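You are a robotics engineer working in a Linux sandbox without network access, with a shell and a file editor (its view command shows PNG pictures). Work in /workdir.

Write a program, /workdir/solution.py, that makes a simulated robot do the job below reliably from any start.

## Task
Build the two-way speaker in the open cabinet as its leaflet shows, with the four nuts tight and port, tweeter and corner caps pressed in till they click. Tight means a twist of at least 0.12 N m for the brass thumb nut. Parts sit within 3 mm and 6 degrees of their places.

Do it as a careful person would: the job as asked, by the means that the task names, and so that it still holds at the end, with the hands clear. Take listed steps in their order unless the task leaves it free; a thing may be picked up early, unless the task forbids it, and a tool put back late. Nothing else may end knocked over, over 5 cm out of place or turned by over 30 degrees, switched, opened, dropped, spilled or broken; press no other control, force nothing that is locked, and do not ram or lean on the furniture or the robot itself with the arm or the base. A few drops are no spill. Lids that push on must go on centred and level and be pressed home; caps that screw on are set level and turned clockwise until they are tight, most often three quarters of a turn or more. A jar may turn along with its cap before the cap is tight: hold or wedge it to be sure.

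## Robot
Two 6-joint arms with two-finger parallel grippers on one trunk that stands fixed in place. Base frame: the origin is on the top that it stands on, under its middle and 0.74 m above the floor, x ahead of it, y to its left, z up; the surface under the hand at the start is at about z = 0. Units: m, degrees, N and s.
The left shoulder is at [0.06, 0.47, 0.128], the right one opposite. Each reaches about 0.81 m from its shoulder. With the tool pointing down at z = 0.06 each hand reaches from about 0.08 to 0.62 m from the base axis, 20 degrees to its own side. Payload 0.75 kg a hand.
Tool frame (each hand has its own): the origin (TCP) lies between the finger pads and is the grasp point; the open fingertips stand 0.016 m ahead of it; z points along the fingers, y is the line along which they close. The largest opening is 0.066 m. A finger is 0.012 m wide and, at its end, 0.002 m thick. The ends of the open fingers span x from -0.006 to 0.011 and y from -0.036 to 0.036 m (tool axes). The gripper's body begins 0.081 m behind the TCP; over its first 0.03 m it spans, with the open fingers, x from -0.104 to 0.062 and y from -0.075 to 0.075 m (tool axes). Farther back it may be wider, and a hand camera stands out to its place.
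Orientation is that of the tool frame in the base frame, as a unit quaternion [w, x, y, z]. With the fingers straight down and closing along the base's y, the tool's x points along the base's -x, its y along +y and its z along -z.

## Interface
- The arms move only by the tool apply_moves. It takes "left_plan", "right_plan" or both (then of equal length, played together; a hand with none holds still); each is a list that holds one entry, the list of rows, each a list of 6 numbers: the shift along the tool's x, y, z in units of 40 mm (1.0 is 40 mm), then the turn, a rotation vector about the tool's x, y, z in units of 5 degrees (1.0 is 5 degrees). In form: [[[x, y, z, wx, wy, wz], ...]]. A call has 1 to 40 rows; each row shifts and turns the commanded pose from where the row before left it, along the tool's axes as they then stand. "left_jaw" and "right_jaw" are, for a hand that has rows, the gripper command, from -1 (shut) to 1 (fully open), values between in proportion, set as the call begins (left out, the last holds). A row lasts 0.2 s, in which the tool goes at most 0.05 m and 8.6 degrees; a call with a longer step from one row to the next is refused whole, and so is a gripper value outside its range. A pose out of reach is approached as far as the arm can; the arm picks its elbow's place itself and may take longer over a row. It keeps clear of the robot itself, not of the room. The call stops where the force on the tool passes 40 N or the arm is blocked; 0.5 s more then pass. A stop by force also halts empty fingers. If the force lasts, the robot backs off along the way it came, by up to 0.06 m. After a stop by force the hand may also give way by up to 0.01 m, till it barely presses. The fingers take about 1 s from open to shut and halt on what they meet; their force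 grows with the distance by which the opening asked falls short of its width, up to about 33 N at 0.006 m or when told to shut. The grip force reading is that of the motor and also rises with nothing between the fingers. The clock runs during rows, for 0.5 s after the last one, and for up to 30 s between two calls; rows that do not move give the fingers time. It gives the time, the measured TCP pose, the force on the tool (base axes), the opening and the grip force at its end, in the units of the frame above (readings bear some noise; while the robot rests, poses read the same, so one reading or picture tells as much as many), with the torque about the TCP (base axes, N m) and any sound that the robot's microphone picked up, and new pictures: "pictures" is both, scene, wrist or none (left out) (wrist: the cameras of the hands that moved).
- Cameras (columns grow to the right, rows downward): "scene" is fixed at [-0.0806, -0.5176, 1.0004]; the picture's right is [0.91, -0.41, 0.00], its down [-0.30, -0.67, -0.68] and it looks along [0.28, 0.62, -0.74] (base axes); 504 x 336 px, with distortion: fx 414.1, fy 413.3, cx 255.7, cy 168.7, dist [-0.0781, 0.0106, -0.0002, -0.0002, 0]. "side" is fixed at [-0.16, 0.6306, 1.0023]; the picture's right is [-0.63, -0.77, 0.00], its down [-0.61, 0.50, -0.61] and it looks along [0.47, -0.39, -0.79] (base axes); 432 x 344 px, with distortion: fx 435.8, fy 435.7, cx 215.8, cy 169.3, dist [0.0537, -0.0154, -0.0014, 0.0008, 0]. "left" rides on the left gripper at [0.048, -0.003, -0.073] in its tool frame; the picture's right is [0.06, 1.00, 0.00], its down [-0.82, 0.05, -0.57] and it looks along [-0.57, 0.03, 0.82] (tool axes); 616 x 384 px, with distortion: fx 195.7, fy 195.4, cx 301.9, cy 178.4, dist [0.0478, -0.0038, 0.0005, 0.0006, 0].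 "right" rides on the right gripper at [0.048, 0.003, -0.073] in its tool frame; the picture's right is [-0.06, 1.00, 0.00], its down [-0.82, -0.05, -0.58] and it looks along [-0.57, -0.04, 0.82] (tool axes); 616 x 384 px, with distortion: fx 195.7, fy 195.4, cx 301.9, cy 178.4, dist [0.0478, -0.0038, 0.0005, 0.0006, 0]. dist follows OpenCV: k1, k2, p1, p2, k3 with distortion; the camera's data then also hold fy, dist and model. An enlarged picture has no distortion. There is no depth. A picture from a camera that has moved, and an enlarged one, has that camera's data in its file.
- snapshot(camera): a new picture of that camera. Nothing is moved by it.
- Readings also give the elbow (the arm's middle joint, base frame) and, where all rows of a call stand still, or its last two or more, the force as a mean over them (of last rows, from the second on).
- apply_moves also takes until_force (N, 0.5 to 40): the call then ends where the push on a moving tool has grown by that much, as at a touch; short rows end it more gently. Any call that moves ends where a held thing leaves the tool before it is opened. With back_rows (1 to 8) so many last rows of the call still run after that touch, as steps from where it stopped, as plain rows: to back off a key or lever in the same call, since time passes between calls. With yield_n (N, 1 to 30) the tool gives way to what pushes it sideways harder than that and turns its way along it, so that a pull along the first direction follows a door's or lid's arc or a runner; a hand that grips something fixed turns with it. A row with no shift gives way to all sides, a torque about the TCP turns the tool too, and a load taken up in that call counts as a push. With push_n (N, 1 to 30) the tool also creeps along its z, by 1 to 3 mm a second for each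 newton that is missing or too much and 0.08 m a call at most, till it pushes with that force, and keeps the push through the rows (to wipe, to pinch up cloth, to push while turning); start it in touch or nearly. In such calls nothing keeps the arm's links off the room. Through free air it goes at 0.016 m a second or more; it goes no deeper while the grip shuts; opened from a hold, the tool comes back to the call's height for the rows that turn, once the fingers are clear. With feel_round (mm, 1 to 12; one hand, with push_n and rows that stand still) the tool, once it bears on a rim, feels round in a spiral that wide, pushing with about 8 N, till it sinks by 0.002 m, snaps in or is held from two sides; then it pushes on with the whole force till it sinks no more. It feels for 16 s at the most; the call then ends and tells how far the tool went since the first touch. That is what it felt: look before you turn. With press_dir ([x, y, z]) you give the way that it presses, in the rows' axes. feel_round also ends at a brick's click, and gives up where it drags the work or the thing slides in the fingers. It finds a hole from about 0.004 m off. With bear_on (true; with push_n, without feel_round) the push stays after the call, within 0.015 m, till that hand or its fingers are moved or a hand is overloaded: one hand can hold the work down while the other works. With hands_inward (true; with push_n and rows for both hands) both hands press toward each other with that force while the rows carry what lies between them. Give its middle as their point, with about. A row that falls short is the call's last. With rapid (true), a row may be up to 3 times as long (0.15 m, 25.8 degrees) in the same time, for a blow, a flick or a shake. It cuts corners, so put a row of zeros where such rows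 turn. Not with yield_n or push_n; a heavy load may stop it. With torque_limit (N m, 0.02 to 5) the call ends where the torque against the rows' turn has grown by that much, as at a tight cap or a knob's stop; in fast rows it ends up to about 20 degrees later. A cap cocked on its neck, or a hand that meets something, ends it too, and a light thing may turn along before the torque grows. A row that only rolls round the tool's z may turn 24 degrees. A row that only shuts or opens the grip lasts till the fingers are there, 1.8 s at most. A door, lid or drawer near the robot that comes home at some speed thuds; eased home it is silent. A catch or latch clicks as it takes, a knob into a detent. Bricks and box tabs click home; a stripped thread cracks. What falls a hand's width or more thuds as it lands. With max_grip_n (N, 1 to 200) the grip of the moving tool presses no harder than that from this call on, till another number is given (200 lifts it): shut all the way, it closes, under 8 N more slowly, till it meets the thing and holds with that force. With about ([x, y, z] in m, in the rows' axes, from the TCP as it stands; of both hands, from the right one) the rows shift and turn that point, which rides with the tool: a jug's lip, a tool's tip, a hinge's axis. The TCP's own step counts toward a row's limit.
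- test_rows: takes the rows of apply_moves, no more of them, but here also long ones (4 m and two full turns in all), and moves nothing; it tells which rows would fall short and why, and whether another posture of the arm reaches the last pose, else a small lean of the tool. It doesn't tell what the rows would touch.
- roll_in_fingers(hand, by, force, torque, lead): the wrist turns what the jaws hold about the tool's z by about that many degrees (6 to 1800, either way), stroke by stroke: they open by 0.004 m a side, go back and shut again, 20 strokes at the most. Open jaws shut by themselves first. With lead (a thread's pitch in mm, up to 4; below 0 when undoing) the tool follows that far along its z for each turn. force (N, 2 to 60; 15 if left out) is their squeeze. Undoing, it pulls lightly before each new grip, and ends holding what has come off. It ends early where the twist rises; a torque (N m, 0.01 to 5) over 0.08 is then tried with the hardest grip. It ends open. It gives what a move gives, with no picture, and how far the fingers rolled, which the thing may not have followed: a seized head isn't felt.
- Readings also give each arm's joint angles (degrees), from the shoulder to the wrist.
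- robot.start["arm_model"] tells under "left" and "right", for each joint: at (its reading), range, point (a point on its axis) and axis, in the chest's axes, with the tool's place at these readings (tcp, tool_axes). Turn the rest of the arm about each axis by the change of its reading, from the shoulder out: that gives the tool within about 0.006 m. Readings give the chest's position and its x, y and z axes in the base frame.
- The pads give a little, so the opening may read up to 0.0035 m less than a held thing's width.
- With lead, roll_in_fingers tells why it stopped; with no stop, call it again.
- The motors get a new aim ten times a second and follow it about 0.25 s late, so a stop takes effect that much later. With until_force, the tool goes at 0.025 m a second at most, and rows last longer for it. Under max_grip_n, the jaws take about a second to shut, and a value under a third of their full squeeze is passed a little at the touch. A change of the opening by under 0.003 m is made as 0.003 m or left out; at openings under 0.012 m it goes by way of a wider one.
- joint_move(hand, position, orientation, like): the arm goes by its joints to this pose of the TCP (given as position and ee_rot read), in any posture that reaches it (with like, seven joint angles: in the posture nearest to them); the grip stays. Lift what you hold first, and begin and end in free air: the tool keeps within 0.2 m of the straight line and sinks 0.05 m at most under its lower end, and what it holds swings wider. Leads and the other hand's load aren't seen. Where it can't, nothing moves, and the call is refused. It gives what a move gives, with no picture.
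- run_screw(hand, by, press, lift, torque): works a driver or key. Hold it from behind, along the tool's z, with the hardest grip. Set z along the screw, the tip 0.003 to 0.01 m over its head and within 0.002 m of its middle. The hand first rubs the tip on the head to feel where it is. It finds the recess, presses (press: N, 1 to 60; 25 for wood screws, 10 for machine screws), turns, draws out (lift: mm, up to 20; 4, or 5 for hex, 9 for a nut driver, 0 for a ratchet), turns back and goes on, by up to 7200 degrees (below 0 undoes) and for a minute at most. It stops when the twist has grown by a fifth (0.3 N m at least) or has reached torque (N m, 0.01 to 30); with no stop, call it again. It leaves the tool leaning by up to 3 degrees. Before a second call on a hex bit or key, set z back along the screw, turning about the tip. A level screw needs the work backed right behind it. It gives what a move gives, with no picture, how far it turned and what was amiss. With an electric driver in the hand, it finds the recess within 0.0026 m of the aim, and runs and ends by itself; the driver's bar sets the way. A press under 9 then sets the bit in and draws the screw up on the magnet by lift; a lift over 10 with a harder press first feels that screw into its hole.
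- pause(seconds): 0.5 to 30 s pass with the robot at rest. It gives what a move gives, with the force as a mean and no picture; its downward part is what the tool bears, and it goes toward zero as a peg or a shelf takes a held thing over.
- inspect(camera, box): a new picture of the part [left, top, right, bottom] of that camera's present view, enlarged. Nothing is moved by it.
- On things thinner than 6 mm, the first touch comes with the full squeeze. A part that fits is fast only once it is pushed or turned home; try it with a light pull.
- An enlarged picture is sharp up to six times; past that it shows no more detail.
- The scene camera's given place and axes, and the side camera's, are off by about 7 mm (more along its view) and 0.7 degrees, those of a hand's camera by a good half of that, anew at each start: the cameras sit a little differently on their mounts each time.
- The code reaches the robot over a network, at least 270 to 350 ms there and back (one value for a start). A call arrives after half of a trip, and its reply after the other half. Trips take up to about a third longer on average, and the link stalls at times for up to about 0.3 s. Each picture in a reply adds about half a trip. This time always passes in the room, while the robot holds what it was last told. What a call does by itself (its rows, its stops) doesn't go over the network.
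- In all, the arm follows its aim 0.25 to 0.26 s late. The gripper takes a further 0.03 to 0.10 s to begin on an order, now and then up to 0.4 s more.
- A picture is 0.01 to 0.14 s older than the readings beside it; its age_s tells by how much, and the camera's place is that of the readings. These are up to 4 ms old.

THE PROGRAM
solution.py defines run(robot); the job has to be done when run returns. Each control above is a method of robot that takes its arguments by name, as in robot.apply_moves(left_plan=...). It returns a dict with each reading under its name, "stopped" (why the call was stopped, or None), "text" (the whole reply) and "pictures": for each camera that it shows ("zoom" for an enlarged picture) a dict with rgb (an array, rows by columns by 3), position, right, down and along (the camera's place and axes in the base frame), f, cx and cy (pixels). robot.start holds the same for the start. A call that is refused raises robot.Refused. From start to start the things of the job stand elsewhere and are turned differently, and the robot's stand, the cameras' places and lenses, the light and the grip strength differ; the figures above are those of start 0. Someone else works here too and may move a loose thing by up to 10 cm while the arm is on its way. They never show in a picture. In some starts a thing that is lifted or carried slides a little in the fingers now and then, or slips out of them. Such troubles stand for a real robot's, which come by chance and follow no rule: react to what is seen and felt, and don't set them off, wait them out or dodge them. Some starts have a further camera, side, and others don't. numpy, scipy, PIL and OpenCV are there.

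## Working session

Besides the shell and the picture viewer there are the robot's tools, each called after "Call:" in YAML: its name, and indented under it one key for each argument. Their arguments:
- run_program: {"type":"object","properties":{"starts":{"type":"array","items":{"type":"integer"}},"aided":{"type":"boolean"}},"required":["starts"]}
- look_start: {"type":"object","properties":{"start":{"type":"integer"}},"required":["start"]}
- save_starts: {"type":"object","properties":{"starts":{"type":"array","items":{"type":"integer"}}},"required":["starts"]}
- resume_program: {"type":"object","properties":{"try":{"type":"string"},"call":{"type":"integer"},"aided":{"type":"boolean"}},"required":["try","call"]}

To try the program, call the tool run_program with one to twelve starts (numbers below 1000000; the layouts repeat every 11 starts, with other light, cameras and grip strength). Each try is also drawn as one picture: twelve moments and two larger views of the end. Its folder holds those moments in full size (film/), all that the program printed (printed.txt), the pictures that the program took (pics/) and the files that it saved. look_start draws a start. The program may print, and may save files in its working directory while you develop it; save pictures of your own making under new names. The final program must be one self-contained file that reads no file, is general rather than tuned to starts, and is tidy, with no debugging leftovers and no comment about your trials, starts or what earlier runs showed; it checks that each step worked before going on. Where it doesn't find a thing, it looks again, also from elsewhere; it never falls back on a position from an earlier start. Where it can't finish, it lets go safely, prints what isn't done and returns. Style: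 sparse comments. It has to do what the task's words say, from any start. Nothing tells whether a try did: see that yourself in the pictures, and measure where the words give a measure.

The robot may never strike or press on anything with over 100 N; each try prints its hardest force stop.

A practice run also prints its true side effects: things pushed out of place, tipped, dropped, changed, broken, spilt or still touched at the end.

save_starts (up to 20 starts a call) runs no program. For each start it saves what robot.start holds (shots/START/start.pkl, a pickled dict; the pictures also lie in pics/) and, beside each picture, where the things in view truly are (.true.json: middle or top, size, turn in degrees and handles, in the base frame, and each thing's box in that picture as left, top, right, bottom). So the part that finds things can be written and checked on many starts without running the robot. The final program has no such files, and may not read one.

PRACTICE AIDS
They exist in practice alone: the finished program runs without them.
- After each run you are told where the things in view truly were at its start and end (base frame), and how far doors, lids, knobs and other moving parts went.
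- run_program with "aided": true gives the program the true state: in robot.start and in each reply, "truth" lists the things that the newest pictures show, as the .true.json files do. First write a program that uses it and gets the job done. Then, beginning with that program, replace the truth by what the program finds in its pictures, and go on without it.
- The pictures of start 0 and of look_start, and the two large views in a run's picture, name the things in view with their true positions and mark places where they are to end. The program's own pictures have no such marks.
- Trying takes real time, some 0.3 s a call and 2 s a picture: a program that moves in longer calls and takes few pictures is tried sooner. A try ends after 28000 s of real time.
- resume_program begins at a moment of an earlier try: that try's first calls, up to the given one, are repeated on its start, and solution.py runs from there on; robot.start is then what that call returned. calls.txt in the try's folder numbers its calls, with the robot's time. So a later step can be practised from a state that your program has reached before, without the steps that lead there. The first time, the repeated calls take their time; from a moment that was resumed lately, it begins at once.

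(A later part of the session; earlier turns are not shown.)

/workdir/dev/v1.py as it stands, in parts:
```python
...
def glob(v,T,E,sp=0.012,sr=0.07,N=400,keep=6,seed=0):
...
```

Call:
run_program:
  starts: [71,72,73,74,75,76,77,78,79,80,81]

```text
start 71: the program ran to its end; ended at 2233 s after 1258 calls; force stops 0; side effects: none; picture: runs/033_start71/film.png
truly, at the start (base frame, m): open speaker cabinet middle [0.367, 0.201, 0.049], turned -95.0 degrees; crossover board middle [0.183, 0.079, 0.013], turned -109.0 degrees; wooden brace middle [0.506, 0.476, 0.015], turned 79.0 degrees; damping block middle [0.451, 0.011, 0.015], turned -91.0 degrees; damping block middle [0.483, -0.071, 0.015], turned 180.0 degrees; speaker baffle middle [0.264, 0.445, 0.026], turned -168.0 degrees; square woofer middle [0.306, 0.042, 0.028], turned 90.0 degrees; orange washer middle [0.155, 0.225, 0.003], turned -145.0 degrees; orange washer middle [0.392, 0.053, 0.003], turned -114.0 degrees; orange washer middle [0.321, -0.126, 0.003], turned 48.0 degrees; orange washer middle [0.505, -0.159, 0.003], turned 16.0 degrees; port tube middle [0.56, -0.065, 0.024], turned 93.0 degrees; dome tweeter middle [0.259, -0.137, 0.014], turned -92.0 degrees; brass thumb nut middle [0.389, 0.005, 0.006], turned 81.0 degrees; grey corner cap middle [0.143, 0.328, 0.007], turned -120.0 degrees; brass thumb nut middle [0.414, -0.08, 0.006], turned 84.0 degrees
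truly, at the end (base frame, m): open speaker cabinet middle [0.364, 0.203, 0.049], turned -95.0 degrees; crossover board middle [0.316, 0.208, 0.026], turned -95.0 degrees; wooden brace middle [0.376, 0.203, 0.063], turned -95.0 degrees; damping block middle [0.427, 0.224, 0.024], turned -95.0 degrees; damping block middle [0.421, 0.173, 0.024], turned -95.0 degrees; speaker baffle middle [0.364, 0.203, 0.094], turned -96.0 degrees; square woofer middle [0.324, 0.208, 0.075], turned 174.0 degrees; orange washer middle [0.291, 0.248, 0.094], turned -132.0 degrees; orange washer middle [0.284, 0.173, 0.094], turned 165.0 degrees; port tube middle [0.423, 0.165, 0.073], turned 118.0 degrees; dome tweeter middle [0.429, 0.225, 0.089], turned -83.0 degrees; brass thumb nut middle [0.283, 0.173, 0.103], turned -26.0 degrees; grey corner cap middle [0.27, 0.272, 0.096], turned -111.0 degrees; brass thumb nut middle [0.366, 0.241, 0.103], turned -128.0 degrees; grey corner cap middle [0.259, 0.153, 0.096], turned 15.0 degrees; brass thumb nut middle [0.359, 0.165, 0.103], turned 145.0 degrees
The speaker is built.

start 72: the program ran to its end; ended at 1993 s after 1121 calls; force stops 0; side effects: none; picture: runs/033_start72/film.png
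truly, at the start (base frame, m): open speaker cabinet middle [0.36, 0.19, 0.049], turned -90.0 degrees; crossover board middle [0.056, 0.12, 0.013], turned -69.0 degrees; wooden brace middle [0.474, 0.506, 0.015], turned 21.0 degrees; damping block middle [0.485, 0.044, 0.015], turned -108.0 degrees; damping block middle [0.387, -0.143, 0.015], turned -149.0 degrees; speaker baffle middle [0.268, 0.355, 0.026], turned -89.0 degrees; square woofer middle [0.381, 0.012, 0.028], turned -93.0 degrees; orange washer middle [0.18, -0.072, 0.003], turned -63.0 degrees; orange washer middle [0.16, 0.025, 0.003], turned -75.0 degrees; orange washer middle [0.212, -0.033, 0.003], turned 27.0 degrees; orange washer middle [0.498, -0.161, 0.003], turned 108.0 degrees; port tube middle [0.542, -0.078, 0.024], turned 75.0 degrees; dome tweeter middle [0.634, -0.11, 0.014], turned -90.0 degrees; brass thumb nut middle [0.165, 0.095, 0.006], turned -171.0 degrees; grey corner cap middle [0.459, 0.308, 0.007], turned 150.0 degrees; brass thumb nut middle [0.306, -0.103, 0.006], turned 69.0 degrees
truly, at the end (base frame, m): open speaker cabinet middle [0.36, 0.192, 0.049], turned -90.0 degrees; crossover board middle [0.312, 0.192, 0.026], turned -91.0 degrees; wooden brace middle [0.372, 0.192, 0.063], turned -90.0 degrees; damping block middle [0.419, 0.218, 0.024], turned -90.0 degrees; damping block middle [0.42, 0.166, 0.024], turned -90.0 degrees; speaker baffle middle [0.359, 0.192, 0.094], turned -91.0 degrees; square woofer middle [0.318, 0.193, 0.075], turned -91.0 degrees; orange washer middle [0.282, 0.231, 0.094], turned -46.0 degrees; port tube middle [0.421, 0.159, 0.073], turned 75.0 degrees; dome tweeter middle [0.422, 0.219, 0.089], turned -75.0 degrees; brass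 thumb nut middle [0.281, 0.155, 0.103], turned 113.0 degrees; grey corner cap middle [0.459, 0.131, 0.096], turned 90.0 degrees; brass thumb nut middle [0.357, 0.154, 0.103], turned 107.0 degrees; grey corner cap middle [0.46, 0.251, 0.096], turned 147.0 degrees; brass thumb nut middle [0.358, 0.23, 0.103], turned -92.0 degrees; grey corner cap middle [0.259, 0.132, 0.096], turned 40.0 degrees
The speaker is built.

start 73: the program ran to its end; ended at 2016 s after 1097 calls; force stops 0; side effects: none; picture: runs/033_start73/film.png
truly, at the start (base frame, m): open speaker cabinet middle [0.335, 0.198, 0.049], turned -89.0 degrees; crossover board middle [0.108, 0.225, 0.013], turned -178.0 degrees; wooden brace middle [0.448, 0.514, 0.015], turned -135.0 degrees; damping block middle [0.65, -0.077, 0.015], turned 93.0 degrees; damping block middle [0.441, -0.107, 0.015], turned -91.0 degrees; speaker baffle middle [0.336, 0.366, 0.026], turned -94.0 degrees; square woofer middle [0.248, 0.034, 0.028], turned 82.0 degrees; orange washer middle [0.093, 0.004, 0.003], turned -88.0 degrees; orange washer middle [0.423, -0.053, 0.003], turned -139.0 degrees; orange washer middle [0.486, 0.099, 0.003], turned 165.0 degrees; orange washer middle [0.151, 0.115, 0.003], turned 144.0 degrees; port tube middle [0.357, -0.113, 0.024], turned -92.0 degrees; dome tweeter middle [0.439, 0.018, 0.014], turned -104.0 degrees; brass thumb nut middle [0.559, -0.126, 0.006], turned 18.0 degrees; grey corner cap middle [0.119, 0.305, 0.007], turned -10.0 degrees; brass thumb nut middle [0.5, -0.023, 0.006], turned 180.0 degrees
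truly, at the end (base frame, m): open speaker cabinet middle [0.334, 0.199, 0.049], turned -89.0 degrees; crossover board middle [0.286, 0.199, 0.026], turned 90.0 degrees; wooden brace middle [0.346, 0.199, 0.063], turned 91.0 degrees; damping block middle [0.395, 0.174, 0.024], turned -89.0 degrees; damping block middle [0.395, 0.226, 0.024], turned 91.0 degrees; speaker baffle middle [0.334, 0.199, 0.094], turned -90.0 degrees; square woofer middle [0.293, 0.199, 0.075], turned 90.0 degrees; orange washer middle [0.256, 0.161, 0.094], turned -114.0 degrees; orange washer middle [0.332, 0.161, 0.094], turned -63.0 degrees; orange washer middle [0.333, 0.236, 0.094], turned -75.0 degrees; orange washer middle [0.256, 0.236, 0.094], turned -154.0 degrees; port tube middle [0.396, 0.167, 0.073], turned -52.0 degrees; dome tweeter middle [0.396, 0.227, 0.089], turned -58.0 degrees; brass thumb nut middle [0.332, 0.161, 0.103], turned 73.0 degrees; grey corner cap middle [0.234, 0.257, 0.096], turned 23.0 degrees; brass thumb nut middle [0.332, 0.237, 0.103], turned -28.0 degrees
The speaker is built.

start 74: the program ran to its end; ended at 1989 s after 1107 calls; force stops 0; side effects: none; picture: runs/033_start74/film.png
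truly, at the start (base frame, m): open speaker cabinet middle [0.318, 0.188, 0.049], turned 92.0 degrees; crossover board middle [0.357, -0.172, 0.013], turned 3.0 degrees; wooden brace middle [0.089, 0.258, 0.015], turned 80.0 degrees; damping block middle [0.481, 0.072, 0.015], turned -87.0 degrees; damping block middle [0.494, -0.007, 0.015], turned -108.0 degrees; speaker baffle middle [0.361, 0.401, 0.025], turned -6.0 degrees; square woofer middle [0.357, 0.022, 0.028], turned -91.0 degrees; orange washer middle [0.122, -0.031, 0.003], turned -177.0 degrees; orange washer middle [0.201, 0.017, 0.003], turned -56.0 degrees; orange washer middle [0.135, 0.065, 0.003], turned -159.0 degrees; orange washer middle [0.206, -0.054, 0.003], turned -157.0 degrees; port tube middle [0.336, -0.085, 0.024], turned -63.0 degrees; dome tweeter middle [0.523, -0.119, 0.014], turned -79.0 degrees; brass thumb nut middle [0.087, 0.026, 0.006], turned 155.0 degrees; grey corner cap middle [0.244, 0.472, 0.007], turned -110.0 degrees; brass thumb nut middle [0.506, 0.127, 0.006], turned -142.0 degrees
truly, at the end (base frame, m): open speaker cabinet middle [0.319, 0.187, 0.049], turned 91.0 degrees; crossover board middle [0.367, 0.189, 0.026], turned -88.0 degrees; wooden brace middle [0.307, 0.187, 0.063], turned 91.0 degrees; damping block middle [0.259, 0.159, 0.024], turned -88.0 degrees; damping block middle [0.258, 0.212, 0.024], turned -89.0 degrees; speaker baffle middle [0.318, 0.188, 0.094], turned 91.0 degrees; square woofer middle [0.358, 0.189, 0.075], turned 1.0 degrees; orange washer middle [0.321, 0.15, 0.094], turned 121.0 degrees; orange washer middle [0.395, 0.227, 0.094], turned 67.0 degrees; orange washer middle [0.396, 0.151, 0.094], turned -127.0 degrees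; port tube middle [0.256, 0.218, 0.073], turned 28.0 degrees; dome tweeter middle [0.257, 0.158, 0.089], turned -31.0 degrees; brass thumb nut middle [0.397, 0.151, 0.103], turned 30.0 degrees; grey corner cap middle [0.42, 0.129, 0.096], turned -154.0 degrees; brass thumb nut middle [0.395, 0.227, 0.103], turned -64.0 degrees; grey corner cap middle [0.217, 0.245, 0.096], turned 143.0 degrees
The speaker is built.

start 75: the program ran to its end; ended at 2210 s after 1197 calls; force stops 0; side effects: none; picture: runs/033_start75/film.png
truly, at the start (base frame, m): open speaker cabinet middle [0.363, 0.187, 0.049], turned -91.0 degrees; crossover board middle [0.169, 0.126, 0.013], turned -155.0 degrees; wooden brace middle [0.407, 0.505, 0.015], turned -1.0 degrees; damping block middle [0.47, 0.069, 0.015], turned -93.0 degrees; damping block middle [0.473, -0.184, 0.015], turned 99.0 degrees; speaker baffle middle [0.392, 0.36, 0.024], turned -86.0 degrees; square woofer middle [0.327, 0.034, 0.028], turned -94.0 degrees; orange washer middle [0.252, -0.067, 0.003], turned -16.0 degrees; orange washer middle [0.391, -0.068, 0.003], turned 52.0 degrees; orange washer middle [0.035, -0.07, 0.003], turned -39.0 degrees; orange washer middle [0.246, -0.01, 0.003], turned -128.0 degrees; port tube middle [0.126, -0.033, 0.024], turned -129.0 degrees; dome tweeter middle [0.67, -0.062, 0.014], turned 49.0 degrees; brass thumb nut middle [0.419, 0.009, 0.006], turned 117.0 degrees; grey corner cap middle [0.136, 0.266, 0.007], turned -161.0 degrees; brass thumb nut middle [0.141, 0.04, 0.006], turned 54.0 degrees
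truly, at the end (base frame, m): open speaker cabinet middle [0.361, 0.187, 0.049], turned -91.0 degrees; crossover board middle [0.313, 0.187, 0.026], turned -91.0 degrees; wooden brace middle [0.374, 0.187, 0.063], turned -91.0 degrees; damping block middle [0.421, 0.213, 0.024], turned -91.0 degrees; damping block middle [0.42, 0.161, 0.024], turned 89.0 degrees; speaker baffle middle [0.362, 0.187, 0.094], turned -91.0 degrees; square woofer middle [0.321, 0.187, 0.075], turned -91.0 degrees; orange washer middle [0.36, 0.225, 0.094], turned 103.0 degrees; orange washer middle [0.36, 0.149, 0.094], turned 145.0 degrees; orange washer middle [0.285, 0.226, 0.094], turned -99.0 degrees; port tube middle [0.423, 0.155, 0.073], turned -146.0 degrees; dome tweeter middle [0.424, 0.215, 0.089], turned 108.0 degrees; brass thumb nut middle [0.36, 0.225, 0.103], turned -169.0 degrees; grey corner cap middle [0.261, 0.128, 0.096], turned 138.0 degrees; brass thumb nut middle [0.284, 0.226, 0.103], turned 59.0 degrees; grey corner cap middle [0.461, 0.126, 0.096], turned -51.0 degrees
The speaker is built.

start 76: the program ran to its end; ended at 2119 s after 1169 calls; force stops 0; side effects: dr basket was pushed out of place; picture: runs/033_start76/film.png
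truly, at the start (base frame, m): open speaker cabinet middle [0.378, 0.242, 0.049], turned -93.0 degrees; crossover board middle [0.101, 0.162, 0.013], turned -27.0 degrees; wooden brace middle [0.494, 0.545, 0.015], turned 156.0 degrees; damping block middle [0.479, 0.124, 0.015], turned -98.0 degrees; damping block middle [0.49, 0.05, 0.015], turned -90.0 degrees; speaker baffle middle [0.369, 0.422, 0.026], turned -91.0 degrees; square woofer middle [0.374, 0.097, 0.028], turned -83.0 degrees; orange washer middle [0.287, 0.037, 0.003], turned 67.0 degrees; orange washer middle [0.372, -0.127, 0.003], turned 143.0 degrees; orange washer middle [0.265, -0.105, 0.003], turned 96.0 degrees; orange washer middle [0.396, 0.015, 0.003], turned -135.0 degrees; port tube middle [0.479, -0.017, 0.024], turned 53.0 degrees; dome tweeter middle [0.155, -0.14, 0.014], turned -126.0 degrees; brass thumb nut middle [0.179, 0.357, 0.006], turned 52.0 degrees; grey corner cap middle [0.208, 0.273, 0.007], turned 106.0 degrees; brass thumb nut middle [0.272, 0.138, 0.006], turned 95.0 degrees
truly, at the end (base frame, m): open speaker cabinet middle [0.38, 0.243, 0.049], turned -92.0 degrees; crossover board middle [0.333, 0.245, 0.026], turned -92.0 degrees; wooden brace middle [0.393, 0.242, 0.063], turned 88.0 degrees; damping block middle [0.442, 0.267, 0.024], turned -92.0 degrees; damping block middle [0.44, 0.215, 0.024], turned -92.0 degrees; speaker baffle middle [0.38, 0.243, 0.094], turned -92.0 degrees; square woofer middle [0.341, 0.244, 0.075], turned -2.0 degrees; orange washer middle [0.304, 0.283, 0.094], turned 92.0 degrees; orange washer middle [0.378, 0.205, 0.094], turned 172.0 degrees; orange washer middle [0.38, 0.281, 0.094], turned -154.0 degrees; orange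 washer middle [0.302, 0.208, 0.094], turned 117.0 degrees; port tube middle [0.441, 0.21, 0.073], turned 51.0 degrees; dome tweeter middle [0.443, 0.27, 0.089], turned -128.0 degrees; brass thumb nut middle [0.303, 0.284, 0.103], turned 43.0 degrees; grey corner cap middle [0.278, 0.187, 0.096], turned 119.0 degrees; brass thumb nut middle [0.301, 0.208, 0.103], turned 10.0 degrees
The speaker is built.

start 77: the program ran to its end; ended at 1966 s after 1082 calls; force stops 0; side effects: none; picture: runs/033_start77/film.png
truly, at the start (base frame, m): open speaker cabinet middle [0.378, 0.306, 0.049], turned -92.0 degrees; crossover board middle [0.084, 0.141, 0.013], turned 17.0 degrees; wooden brace middle [0.478, 0.625, 0.015], turned -180.0 degrees; damping block middle [0.257, 0.179, 0.015], turned 60.0 degrees; damping block middle [0.483, 0.115, 0.015], turned -120.0 degrees; speaker baffle middle [0.395, 0.513, 0.022], turned -92.0 degrees; square woofer middle [0.373, 0.147, 0.028], turned -95.0 degrees; orange washer middle [0.178, 0.181, 0.003], turned -175.0 degrees; orange washer middle [0.283, -0.08, 0.003], turned -157.0 degrees; orange washer middle [0.177, 0.016, 0.003], turned -62.0 degrees; orange washer middle [0.168, 0.132, 0.003], turned 95.0 degrees; port tube middle [0.363, 0.009, 0.024], turned 180.0 degrees; dome tweeter middle [0.344, -0.078, 0.014], turned 179.0 degrees; brass thumb nut middle [0.312, -0.002, 0.006], turned 174.0 degrees; grey corner cap middle [0.203, 0.334, 0.007], turned -37.0 degrees; brass thumb nut middle [0.226, 0.079, 0.006], turned -62.0 degrees
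truly, at the end (base frame, m): open speaker cabinet middle [0.379, 0.308, 0.049], turned -91.0 degrees; crossover board middle [0.33, 0.309, 0.026], turned 89.0 degrees; wooden brace middle [0.391, 0.308, 0.063], turned 89.0 degrees; damping block middle [0.439, 0.334, 0.024], turned -91.0 degrees; damping block middle [0.439, 0.282, 0.024], turned -91.0 degrees; speaker baffle middle [0.378, 0.308, 0.094], turned -91.0 degrees; square woofer middle [0.338, 0.308, 0.075], turned -91.0 degrees; orange washer middle [0.302, 0.347, 0.094], turned -160.0 degrees; orange washer middle [0.376, 0.27, 0.094], turned 114.0 degrees; orange washer middle [0.377, 0.345, 0.094], turned 59.0 degrees; orange washer middle [0.3, 0.271, 0.094], turned 33.0 degrees; port tube middle [0.44, 0.275, 0.073], turned 88.0 degrees; dome tweeter middle [0.441, 0.335, 0.089], turned -152.0 degrees; brass thumb nut middle [0.377, 0.346, 0.103], turned -101.0 degrees; grey corner cap middle [0.48, 0.366, 0.096], turned 156.0 degrees; brass thumb nut middle [0.3, 0.271, 0.103], turned -144.0 degrees
The speaker is built.

start 78: the program ran to its end; ended at 2053 s after 1108 calls; force stops 0; side effects: none; picture: runs/033_start78/film.png
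truly, at the start (base frame, m): open speaker cabinet middle [0.24, 0.206, 0.049], turned 93.0 degrees; crossover board middle [0.255, 0.019, 0.013], turned -94.0 degrees; wooden brace middle [0.488, 0.292, 0.015], turned 71.0 degrees; damping block middle [0.491, 0.172, 0.015], turned -7.0 degrees; damping block middle [0.274, -0.098, 0.015], turned -74.0 degrees; speaker baffle middle [0.245, 0.438, 0.026], turned 176.0 degrees; square woofer middle [0.357, 0.036, 0.028], turned -90.0 degrees; orange washer middle [0.523, -0.165, 0.003], turned 76.0 degrees; orange washer middle [0.192, 0.029, 0.003], turned -102.0 degrees; orange washer middle [0.461, -0.099, 0.003], turned -127.0 degrees; orange washer middle [0.195, -0.09, 0.003], turned 52.0 degrees; port tube middle [0.617, -0.078, 0.024], turned 8.0 degrees; dome tweeter middle [0.38, -0.129, 0.014], turned -141.0 degrees; brass thumb nut middle [0.518, -0.117, 0.006], turned 24.0 degrees; grey corner cap middle [0.384, 0.249, 0.007], turned -146.0 degrees; brass thumb nut middle [0.406, 0.12, 0.006], turned 42.0 degrees
truly, at the end (base frame, m): open speaker cabinet middle [0.24, 0.206, 0.049], turned 93.0 degrees; crossover board middle [0.288, 0.209, 0.026], turned -87.0 degrees; wooden brace middle [0.228, 0.206, 0.063], turned 93.0 degrees; damping block middle [0.182, 0.177, 0.024], turned 93.0 degrees; damping block middle [0.178, 0.227, 0.024], turned 93.0 degrees; speaker baffle middle [0.24, 0.205, 0.094], turned 93.0 degrees; square woofer middle [0.28, 0.209, 0.075], turned -87.0 degrees; orange washer middle [0.24, 0.243, 0.094], turned 168.0 degrees; orange washer middle [0.32, 0.172, 0.094], turned -68.0 degrees; orange washer middle [0.244, 0.168, 0.094], turned -138.0 degrees; orange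 washer middle [0.316, 0.248, 0.094], turned -119.0 degrees; port tube middle [0.176, 0.234, 0.073], turned 36.0 degrees; dome tweeter middle [0.18, 0.174, 0.089], turned -122.0 degrees; brass thumb nut middle [0.24, 0.243, 0.103], turned 93.0 degrees; grey corner cap middle [0.336, 0.272, 0.096], turned -84.0 degrees; brass thumb nut middle [0.316, 0.248, 0.103], turned 147.0 degrees
The speaker is built.

start 79: the program ran to its end; ended at 2034 s after 1086 calls; force stops 0; side effects: none; picture: runs/033_start79/film.png
truly, at the start (base frame, m): open speaker cabinet middle [0.35, 0.198, 0.049], turned -90.0 degrees; crossover board middle [0.124, -0.151, 0.013], turned 4.0 degrees; wooden brace middle [0.296, 0.49, 0.015], turned 171.0 degrees; damping block middle [0.611, -0.114, 0.015], turned -157.0 degrees; damping block middle [0.485, 0.053, 0.015], turned -95.0 degrees; speaker baffle middle [0.325, 0.366, 0.026], turned -96.0 degrees; square woofer middle [0.335, 0.045, 0.028], turned -54.0 degrees; orange washer middle [0.241, 0.097, 0.003], turned -31.0 degrees; orange washer middle [0.469, 0.003, 0.003], turned 84.0 degrees; orange washer middle [0.254, -0.165, 0.003], turned -127.0 degrees; orange washer middle [0.488, -0.18, 0.003], turned 66.0 degrees; port tube middle [0.363, -0.181, 0.024], turned -68.0 degrees; dome tweeter middle [0.216, -0.082, 0.014], turned -93.0 degrees; brass thumb nut middle [0.462, -0.101, 0.006], turned -41.0 degrees; grey corner cap middle [0.503, 0.388, 0.007], turned -158.0 degrees; brass thumb nut middle [0.326, -0.066, 0.006], turned -162.0 degrees
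truly, at the end (base frame, m): open speaker cabinet middle [0.352, 0.198, 0.049], turned -90.0 degrees; crossover board middle [0.303, 0.198, 0.026], turned 90.0 degrees; wooden brace middle [0.364, 0.198, 0.063], turned 90.0 degrees; damping block middle [0.412, 0.173, 0.024], turned -90.0 degrees; damping block middle [0.411, 0.225, 0.024], turned -90.0 degrees; speaker baffle middle [0.352, 0.198, 0.094], turned -90.0 degrees; square woofer middle [0.312, 0.198, 0.075], turned -90.0 degrees; orange washer middle [0.274, 0.236, 0.094], turned 14.0 degrees; orange washer middle [0.274, 0.16, 0.094], turned 10.0 degrees; orange washer middle [0.35, 0.236, 0.094], turned 23.0 degrees; orange washer middle [0.35, 0.16, 0.094], turned 156.0 degrees; port tube middle [0.413, 0.166, 0.073], turned -35.0 degrees; dome tweeter middle [0.414, 0.226, 0.089], turned -107.0 degrees; brass thumb nut middle [0.349, 0.16, 0.103], turned 20.0 degrees; grey corner cap middle [0.452, 0.138, 0.096], turned 144.0 degrees; brass thumb nut middle [0.35, 0.236, 0.103], turned -20.0 degrees
The speaker is built.

start 80: the program ran to its end; ended at 2107 s after 1115 calls; force stops 0; side effects: none; picture: runs/033_start80/film.png
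truly, at the start (base frame, m): open speaker cabinet middle [0.406, 0.183, 0.049], turned -90.0 degrees; crossover board middle [0.202, 0.359, 0.013], turned -153.0 degrees; wooden brace middle [0.563, 0.507, 0.015], turned 59.0 degrees; damping block middle [0.474, 0.033, 0.015], turned 69.0 degrees; damping block middle [0.14, 0.085, 0.015], turned 20.0 degrees; speaker baffle middle [0.405, 0.351, 0.026], turned -89.0 degrees; square woofer middle [0.35, 0.009, 0.028], turned -166.0 degrees; orange washer middle [0.103, -0.143, 0.003], turned 89.0 degrees; orange washer middle [0.163, -0.088, 0.003], turned 15.0 degrees; orange washer middle [0.354, -0.085, 0.003], turned 7.0 degrees; orange washer middle [0.471, -0.172, 0.003], turned -69.0 degrees; port tube middle [0.299, -0.101, 0.024], turned -99.0 degrees; dome tweeter middle [0.607, -0.099, 0.014], turned 11.0 degrees; brass thumb nut middle [0.442, -0.057, 0.006], turned 88.0 degrees; grey corner cap middle [0.236, 0.452, 0.007], turned -10.0 degrees; brass thumb nut middle [0.536, -0.09, 0.006], turned 170.0 degrees
truly, at the end (base frame, m): open speaker cabinet middle [0.353, 0.2, 0.049], turned -90.0 degrees; crossover board middle [0.306, 0.201, 0.026], turned 90.0 degrees; wooden brace middle [0.365, 0.201, 0.063], turned -90.0 degrees; damping block middle [0.412, 0.175, 0.024], turned 90.0 degrees; damping block middle [0.412, 0.227, 0.024], turned 90.0 degrees; speaker baffle middle [0.354, 0.201, 0.094], turned -91.0 degrees; square woofer middle [0.314, 0.202, 0.075], turned 179.0 degrees; orange washer middle [0.275, 0.164, 0.094], turned 44.0 degrees; orange washer middle [0.276, 0.239, 0.094], turned 45.0 degrees; orange washer middle [0.352, 0.239, 0.094], turned 168.0 degrees; orange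 washer middle [0.352, 0.163, 0.094], turned 20.0 degrees; port tube middle [0.415, 0.168, 0.073], turned -84.0 degrees; dome tweeter middle [0.416, 0.228, 0.089], turned 56.0 degrees; brass thumb nut middle [0.352, 0.239, 0.103], turned -123.0 degrees; grey corner cap middle [0.253, 0.261, 0.096], turned -56.0 degrees; brass thumb nut middle [0.351, 0.163, 0.103], turned -176.0 degrees
The speaker is built.

start 81: the program ran to its end; ended at 2537 s after 1416 calls; force stops 1, the hardest at 40 N; side effects: none; picture: runs/033_start81/film.png
truly, at the start (base frame, m): open speaker cabinet middle [0.36, 0.19, 0.049], turned -90.0 degrees; crossover board middle [0.161, 0.248, 0.013], turned -158.0 degrees; wooden brace middle [0.455, 0.469, 0.015], turned -8.0 degrees; damping block middle [0.181, 0.151, 0.015], turned 109.0 degrees; damping block middle [0.617, -0.112, 0.015], turned 161.0 degrees; speaker baffle middle [0.358, 0.349, 0.026], turned -89.0 degrees; square woofer middle [0.341, 0.039, 0.028], turned 177.0 degrees; orange washer middle [0.266, -0.169, 0.003], turned 6.0 degrees; orange washer middle [0.257, -0.104, 0.003], turned 25.0 degrees; orange washer middle [0.263, 0.054, 0.003], turned 153.0 degrees; orange washer middle [0.491, -0.075, 0.003], turned 130.0 degrees; port tube middle [0.435, -0.127, 0.024], turned 30.0 degrees; dome tweeter middle [0.186, 0.061, 0.014], turned 168.0 degrees; brass thumb nut middle [0.43, 0.054, 0.006], turned -122.0 degrees; grey corner cap middle [0.274, 0.515, 0.007], turned -4.0 degrees; brass thumb nut middle [0.149, -0.15, 0.006], turned 70.0 degrees
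truly, at the end (base frame, m): open speaker cabinet middle [0.404, 0.186, 0.049], turned -91.0 degrees; crossover board middle [0.356, 0.187, 0.026], turned 89.0 degrees; wooden brace middle [0.415, 0.186, 0.044], turned -91.0 degrees; damping block middle [0.465, 0.212, 0.024], turned 89.0 degrees; damping block middle [0.464, 0.16, 0.024], turned -91.0 degrees; speaker baffle middle [0.405, 0.185, 0.094], turned -91.0 degrees; square woofer middle [0.365, 0.185, 0.075], turned 179.0 degrees; orange washer middle [0.328, 0.223, 0.094], turned 166.0 degrees; port tube middle [0.467, 0.152, 0.073], turned 27.0 degrees; dome tweeter middle [0.468, 0.212, 0.089], turned 153.0 degrees; brass thumb nut middle [0.328, 0.224, 0.103], turned -51.0 degrees; grey corner cap middle [0.304, 0.127, 0.096], turned -154.0 degrees; brass thumb nut middle [0.404, 0.223, 0.103], turned 157.0 degrees; grey corner cap middle [0.505, 0.245, 0.096], turned -112.0 degrees; brass thumb nut middle [0.403, 0.147, 0.103], turned -48.0 degrees; grey corner cap middle [0.305, 0.247, 0.096], turned 78.0 degrees
The speaker is built.
```

```bash
cd /workdir/runs && for d in 033_*; do echo "== $d"; grep -n "not in\|SETBACK\|NOT SEATED\|slid \[\|passed its limit\|TROUBLE\|left the tool\|thud" $d/log.txt | cut -c1-230; done
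```

```text
== 033_start71
144:[267 495s] not in
418:[839 1510s] not in
587:[1226 2187s] not in
== 033_start72
137:[246 458s] not in
374:[729 1302s] slid [0.06, 0.12, 0.2, -0.05]
378:[733 1306s] NOT SEATED False
== 033_start73
306:[565 1016s] not in
== 033_start74
240:[442 795s] not in
264:[485 861s] not in
271:[499 880s] not in
336:[621 1070s] not in
== 033_start75
274:[516 951s] not in
328:[624 1138s] not in
336:[641 1162s] not in
== 033_start76
== 033_start77
107:[182 350s] not in
114:[195 369s] not in
122:[211 397s] not in
129:[224 416s] not in
130:[226 420s] SETBACK the brace would not go in
213:[385 700s]   ~ apply_moves {'stopped': 'stopped in row 20 (left hand): the held thing left the tool; the commanded pose is now the measured one'}
214:[385 700s] SETBACK the port slipped out of the fingers
== 033_start78
242:[439 807s]   ~ apply_moves {'stopped': 'stopped in row 27 (left hand): the held thing left the tool; the commanded pose is now the measured one'}
243:[439 807s] SETBACK the washer slipped out of the fingers
310:[569 1038s] not in
== 033_start79
220:[409 760s] not in
== 033_start80
59:[100 257s]   ~ apply_moves {'stopped': 'stopped in row 4 (left hand): the held thing left the tool; the commanded pose is now the measured one'}
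60:[100 257s] SETBACK the crossover slipped out of the fingers
435:[850 1640s]   ~ apply_moves {'stopped': 'stopped in row 1 (right hand): the held thing left the tool; the commanded pose is now the measured one'}
436:[850 1640s] SETBACK the thumb nut slipped out of the fingers
448:[878 1694s]   ~ apply_moves {'stopped': 'stopped in row 11 (right hand): the held thing left the tool; the commanded pose is now the measured one'}
449:[878 1694s] SETBACK the thumb nut slipped out of the fingers
== 033_start81
137:[240 482s] not in
139:[244 489s] SETBACK the brace hangs askew in the fingers
155:[276 545s] not in
163:[294 572s] not in
165:[298 578s] SETBACK the brace hangs askew in the fingers
182:[335 642s] not in
189:[350 664s] not in
191:[354 669s] SETBACK the brace hangs askew in the fingers
208:[389 730s] not in
210:[393 736s] SETBACK the brace hangs askew in the fingers
229:[436 810s] not in
685:[1378 2480s] not in
702:[1408 2524s]   ~ apply_moves {'stopped': 'stopped in row 4 (left hand): the force on the tool passed its limit at 40 N (the readings are from after the stop); the commanded pose is now the measured one', 'heard': 'snap'}
```

View /workdir/runs/033_start76/film.png

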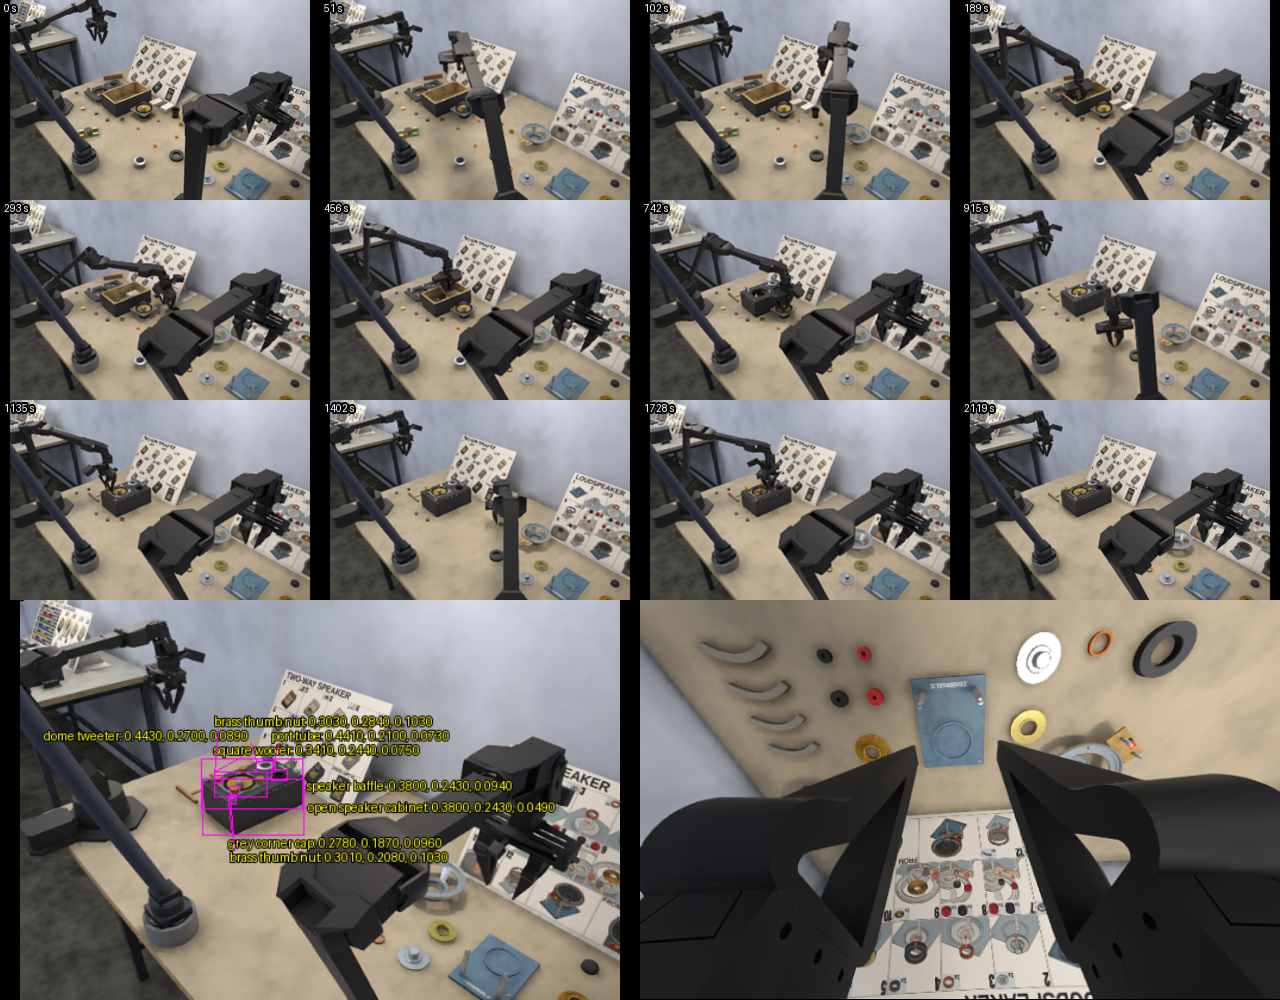

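```bash
cd /workdir/runs/033_start76 && ls film; ls pics | wc -l; ls pics | head -20; grep -n "take .* right\|set down" log.txt | cut -c1-200; python3 - <<'EOF'
from PIL import Image
import glob
fs=sorted(glob.glob('film/*.png'))
ims=[Image.open(f) for f in fs]
print([ (f,i.size) for f,i in zip(fs,ims)])
ims=[i for i in ims if i.size==ims[0].size][:12]
W,H=ims[0].size
box=(int(W*.48),int(H*.45),int(W*.85),int(H*.88))
w,h=420,int(420*(box[3]-box[1])/(box[2]-box[0]))
m=Image.new('RGB',(w*4,h*3))
for k,i in enumerate(ims): m.paste(i.crop(box).resize((w,h),Image.LANCZOS),(k%4*w,k//4*h))
m.save('/tmp/m.png')
EOF
```

```text
00_0s.png
01_51s.png
02_102s.png
03_189s.png
04_293s.png
05_456s.png
06_742s.png
07_915s.png
08_1135s.png
09_1402s.png
10_1728s.png
11_2119s.png
536
000_left.json
000_left.png
000_right.json
000_right.png
000_scene.json
000_scene.png
000_side.json
000_side.png
001_scene.json
001_scene.png
002_side.json
002_side.png
004_left.json
004_left.png
006_zoom.json
006_zoom.png
007_left.json
007_left.png
008_zoom.json
008_zoom.png
63:[110 228s] set down damping block [208.05  69.7    0.03]
89:[160 310s] set down damping block [210.49  90.68   0.09]
160:[285 519s] take tweeter right spin 75.0 pitch 0.0 skew 0.0 cant 0.0 room 71.89 miss 0.41 high 0.23
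164:[293 532s] set down tweeter [150.22  28.05   0.17]
190:[347 631s] take port right spin 45.0 pitch -12.0 skew 0.0 cant 0.0 room 50.46 miss 0.44 high 5.15
193:[354 643s] take port right spin 75.0 pitch -12.0 skew 0.0 cant 0.0 room 55.79 miss 0.74 high 1.38
197:[362 658s] set down port [209.59  50.13   1.18]
283:[519 914s] take washer right spin 60.0 pitch 0.0 skew 0.0 cant 0.0 room 56.2 miss 0.11 high 0.09
287:[527 927s] set down washer [249.89  50.19   0.96]
308:[569 1002s] take washer right spin 45.0 pitch 0.0 skew 0.0 cant 0.0 room 38.35 miss 0.72 high 0.01
312:[577 1014s] set down washer [249.48  51.01   1.22]
367:[697 1241s] set down thumb nut [270.12  69.76  -0.49]
400:[781 1404s] take thumb nut right spin 45.0 pitch 0.0 skew 0.0 cant 0.0 room 36.18 miss 0.92 high 1.15
404:[789 1416s] set down thumb nut [248.99  50.46   0.85]
440:[879 1613s] take thumb nut right spin 270.0 pitch 0.0 skew 0.0 cant 0.0 room 60.11 miss 1.02 high 3.82
447:[895 1646s] take thumb nut right spin 30.0 pitch 0.0 skew 0.0 cant 0.0 room 59.95 miss 0.41 high -1.79
451:[903 1659s] set down thumb nut [249.69  50.92   0.68]
559:[1119 2040s] set down corner cap [149.81 230.     0.13]
[('film/00_0s.png', (640, 400)), ('film/01_51s.png', (640, 400)), ('film/02_102s.png', (640, 400)), ('film/03_189s.png', (640, 400)), ('film/04_293s.png', (640, 400)), ('film/05_456s.png', (640, 400)), ('film/06_742s.png', (640, 400)), ('film/07_915s.png', (640, 400)), ('film/08_1135s.png', (640, 400)), ('film/09_1402s.png', (640, 400)), ('film/10_1728s.png', (640, 400)), ('film/11_2119s.png', (640, 400))]
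```

View /tmp/m.png

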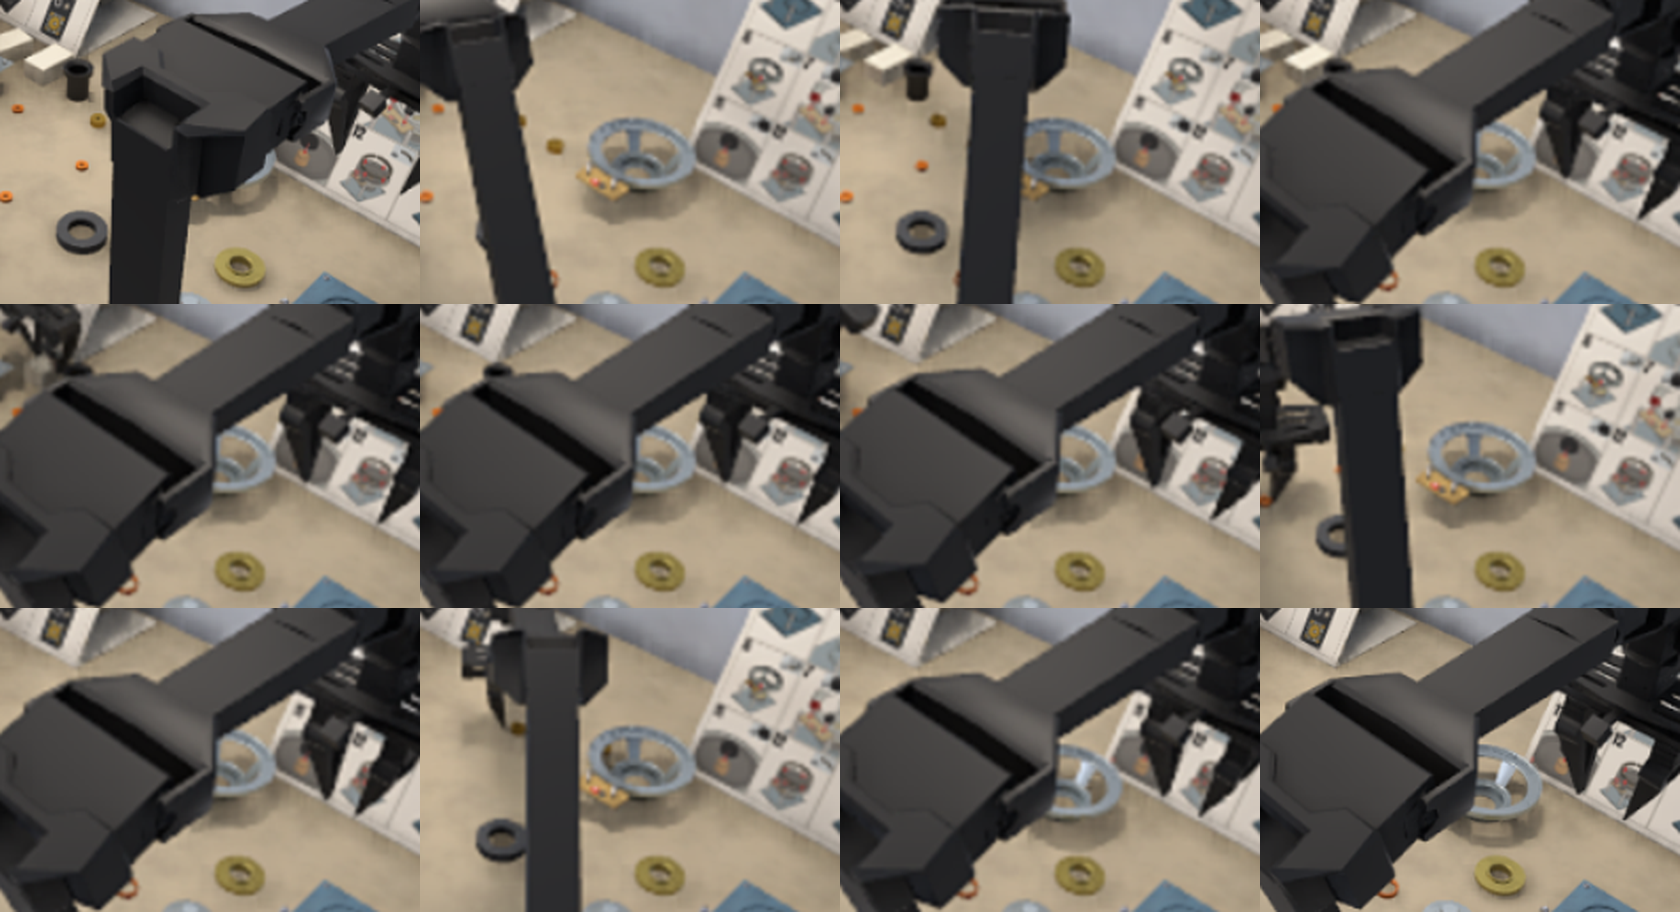

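```bash
cd /workdir/runs/033_start76 && sed -n 432,452p log.txt | cut -c1-220; ls k | awk -F_ '$1>860 && $1<905' | tr '\n' ' '; cat /workdir/dev/show.py; cat /workdir/dev/off.py
```

```text
[859 1562s] sight thumb nut 0.0 0 [0. 0. 0.]
[861 1566s] identify thumb nut [(1.95, array([ 497., -186.]))]
[863 1569s] examine thumb nut [(0, -56, 0.33), (1, -56, 0.26), (2, -121, 0.26)] [ 497.21 -185.04]
[866 1581s] examine thumb nut [(0, 77, 0.95), (1, -37, 0.47), (2, -52, 0.43)] [ 499.97 -184.97]
[869 1593s] sight thumb nut 0.98 63 [-2.92 -0.12 -0.17]
[873 1602s]   settle [ 0.61 -1.92 -4.54] [ 0.17 -0.48 -0.05  0.11  0.19  0.13] [ 35.11  38.67  70.71  -4.09  68.22 122.62]
[876 1608s]   settle [-0.91 -3.1  -4.19] [ 0.16 -0.38 -0.16  0.18 -0.21 -0.25] [ 35.11  38.77  70.6   -4.03  67.82 122.24]
[879 1613s]   settle [ 0.11 -1.02 -3.82] [ 0.09 -0.29 -0.25  0.02  0.4   0.23] [ 35.04  38.86  70.51  -4.19  68.43 122.73]
[879 1613s] take thumb nut right spin 270.0 pitch 0.0 skew 0.0 cant 0.0 room 60.11 miss 1.02 high 3.82
[882 1623s] sight thumb nut 0.0 0 [0. 0. 0.]
[884 1627s] identify thumb nut [(2.8, array([ 513., -214.]))]
[886 1631s] examine thumb nut [(0, 76, 0.96), (1, -49, 0.3), (2, -69, 0.4)] [ 513.49 -213.63]
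[888 1634s] sight thumb nut 0.92 59 [-0.35  0.08 -0.17]
[892 1641s]   settle [ 0.64 -1.31  2.08] [-0.04  0.04  0.35  0.52 -0.57 -0.37] [31.29 38.97 71.55 -3.7  67.25 -1.49]
[895 1646s]   settle [ 0.36 -0.19  1.79] [-0.01 -0.07  0.49  0.13 -0.64 -0.07] [31.32 38.86 71.68 -4.1  67.19 -1.19]
[895 1646s] take thumb nut right spin 30.0 pitch 0.0 skew 0.0 cant 0.0 room 59.95 miss 0.41 high -1.79
[896 1647s] shut 19.8 33.1
[899 1650s] held thumb nut 1.0 41 [-0.02  0.05 -0.42] [ 0.16  0.63 -0.  ]
[901 1656s] held thumb nut 1.0 41 [-0.03  0.06 -0.03] [-0.04  0.16  0.  ]
[903 1659s] set down thumb nut [249.69  50.92   0.68]
[908 1674s] examine thumb nut [(0, 82, 0.99), (2, -64, 0.42), (1, -69, 0.18)] [252.63  48.51]
0861_s.pkl 0863_examine.pkl 0866_examine.pkl 0869_sight.pkl 0882_sight.pkl 0884_s.pkl 0886_examine.pkl 0888_sight.pkl 0899_held.pkl 0901_held.pkl # usage: show.py cols scale run:call[,call...]   draws kept views with their fits
exec(open('/workdir/dev/off.py').read())
RAW=os.environ.get('RAW')
def overlay(f,sc=1):
    v=load(f); d=v.d; nm=os.path.basename(f)[:-4]
    k=NAMES[d['kind']].stances[d.get('stance',0)] if 'kind' in d else None
    if RAW: im=cv2.resize(v.image[:,:,::-1].copy(),None,fx=sc,fy=sc)
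    elif 'held' in nm: im=draw(v,d['grip'],k.edges,frame=inv(v.arm.mount),sc=sc)
    elif 'speaker' in nm:
        B=Builder(FakeRobot); B.fitted=[Thing(NAMES[n],T) for n,T in d['fitted']]; im=draw(v,d['T'],B.speaker_edges,sc=sc)
    elif 'post' in d: im=draw(v,d['T'],globals()[d['post']],sc=sc)
    elif 'kind' in d: im=draw(v,d['T'],k.likeness if 'examine' in nm else k.edges,sc=sc)
    else: im=cv2.resize(v.image[:,:,::-1].copy(),None,fx=sc,fy=sc)
    cv2.putText(im,f.split('/')[-3][4:]+' '+nm,(4,14),0,.5,(0,255,255),1); return im
if __name__=='__main__':
    fs=[]
    for arg in sys.argv[3:]:
        run,calls=arg.split(':'); run=glob.glob(f'/workdir/runs/{run}')[0]
        for c in calls.split(','): fs+=sorted(glob.glob(f'{run}/k/{int(c):04d}_*'))
    tile([overlay(f) for f in fs],int(sys.argv[1]),float(sys.argv[2]))
# offline harness: loads the src parts and rebuilds views from kept pickles
import sys,glob,pickle,os,time
for f in sorted(glob.glob('/workdir/src/p*.py')): exec(compile(open(f).read(),f,'exec'))
np.set_printoptions(precision=2,suppress=True,linewidth=200)
def log(*a): pass
def keep(*a,**k): pass
class FakeRobot: start=pickle.load(open('/workdir/shots/0/start.pkl','rb'))
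def load(f):
    d=pickle.load(open(f,'rb')); v=View.__new__(View)
    v.image=d['rgb'] if 'rgb' in d else cv2.imdecode(d['jpg'],1); v.size=np.array(v.image.shape[1::-1]); v.f,v.centre,v.k,v.stated=d['f'],d['centre'],d['k'],d['stated']; v.blurs={}; v.screens=d.get('screens',[]); v.arm=None; v.d=d
    if 'side' in d:
        v.arm=Arm(FakeRobot,d['side']); v.arm.mount,v.arm.offset,v.arm.stated_mount=d['mount'],d['offset'],d['stated_mount']; v.opening=d['opening']; v.arm.base=d.get('base',np.eye(4)); v.arm.table=d.get('table')
    return v
def draw(v,T,model,im=None,sc=1,col=(0,0,255),frame=None):
    if im is None: im=cv2.resize(v.image[:,:,::-1].copy(),None,fx=sc,fy=sc,interpolation=cv2.INTER_CUBIC)
    C=(inv(v.eye) if frame is None else frame)@T; E=visible_edges(v,C,model)
    for p in v.project(app(C,E[:,:3])): cv2.circle(im,(int((p[0]+.5)*sc*16-8),int((p[1]+.5)*sc*16-8)),16,col,-1,cv2.LINE_AA,4)
    return im
def tile(ims,nc,sc=1,out='/tmp/m.png'):
    h=max(i.shape[0] for i in ims); w=max(i.shape[1] for i in ims); M=np.zeros((-(-len(ims)//nc)*h,nc*w,3),np.uint8)
    for k,i in enumerate(ims): M[k//nc*h:k//nc*h+i.shape[0],k%nc*w:k%nc*w+i.shape[1]]=i
    cv2.imwrite(out,cv2.resize(M,None,fx=sc,fy=sc,interpolation=cv2.INTER_AREA))
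KINDS={'cabinet':CABINET,'board':BOARD,'block':BLOCK,'brace':BRACE,'baffle':BAFFLE,'tweeter':TWEETER,'tube':PORT,'woofer':WOOFER,'washer':WASHER,'nut':NUT,'cap':CAP}
SURVEYS=['/workdir/runs/009_start7']+[f'/workdir/runs/010_start{k}' for k in(0,3,5,6,8,9)]
def truths(tr):
    return [Thing(KINDS[t['name'].split()[-1]],flat(t['centre'][0]*1000,t['centre'][1]*1000,12 if 'baffle' in t['name'] else 0,t['yaw']*DEG)) for t in tr if t['name'].split()[-1] in KINDS]

NAMES={k.name:k for k in KIT+[CABINET]}
```

```bash
cd /workdir && RAW=1 python3 dev/show.py 3 .9 033_start76:861,863,866,869,882,884
```

```text
(no output)
```

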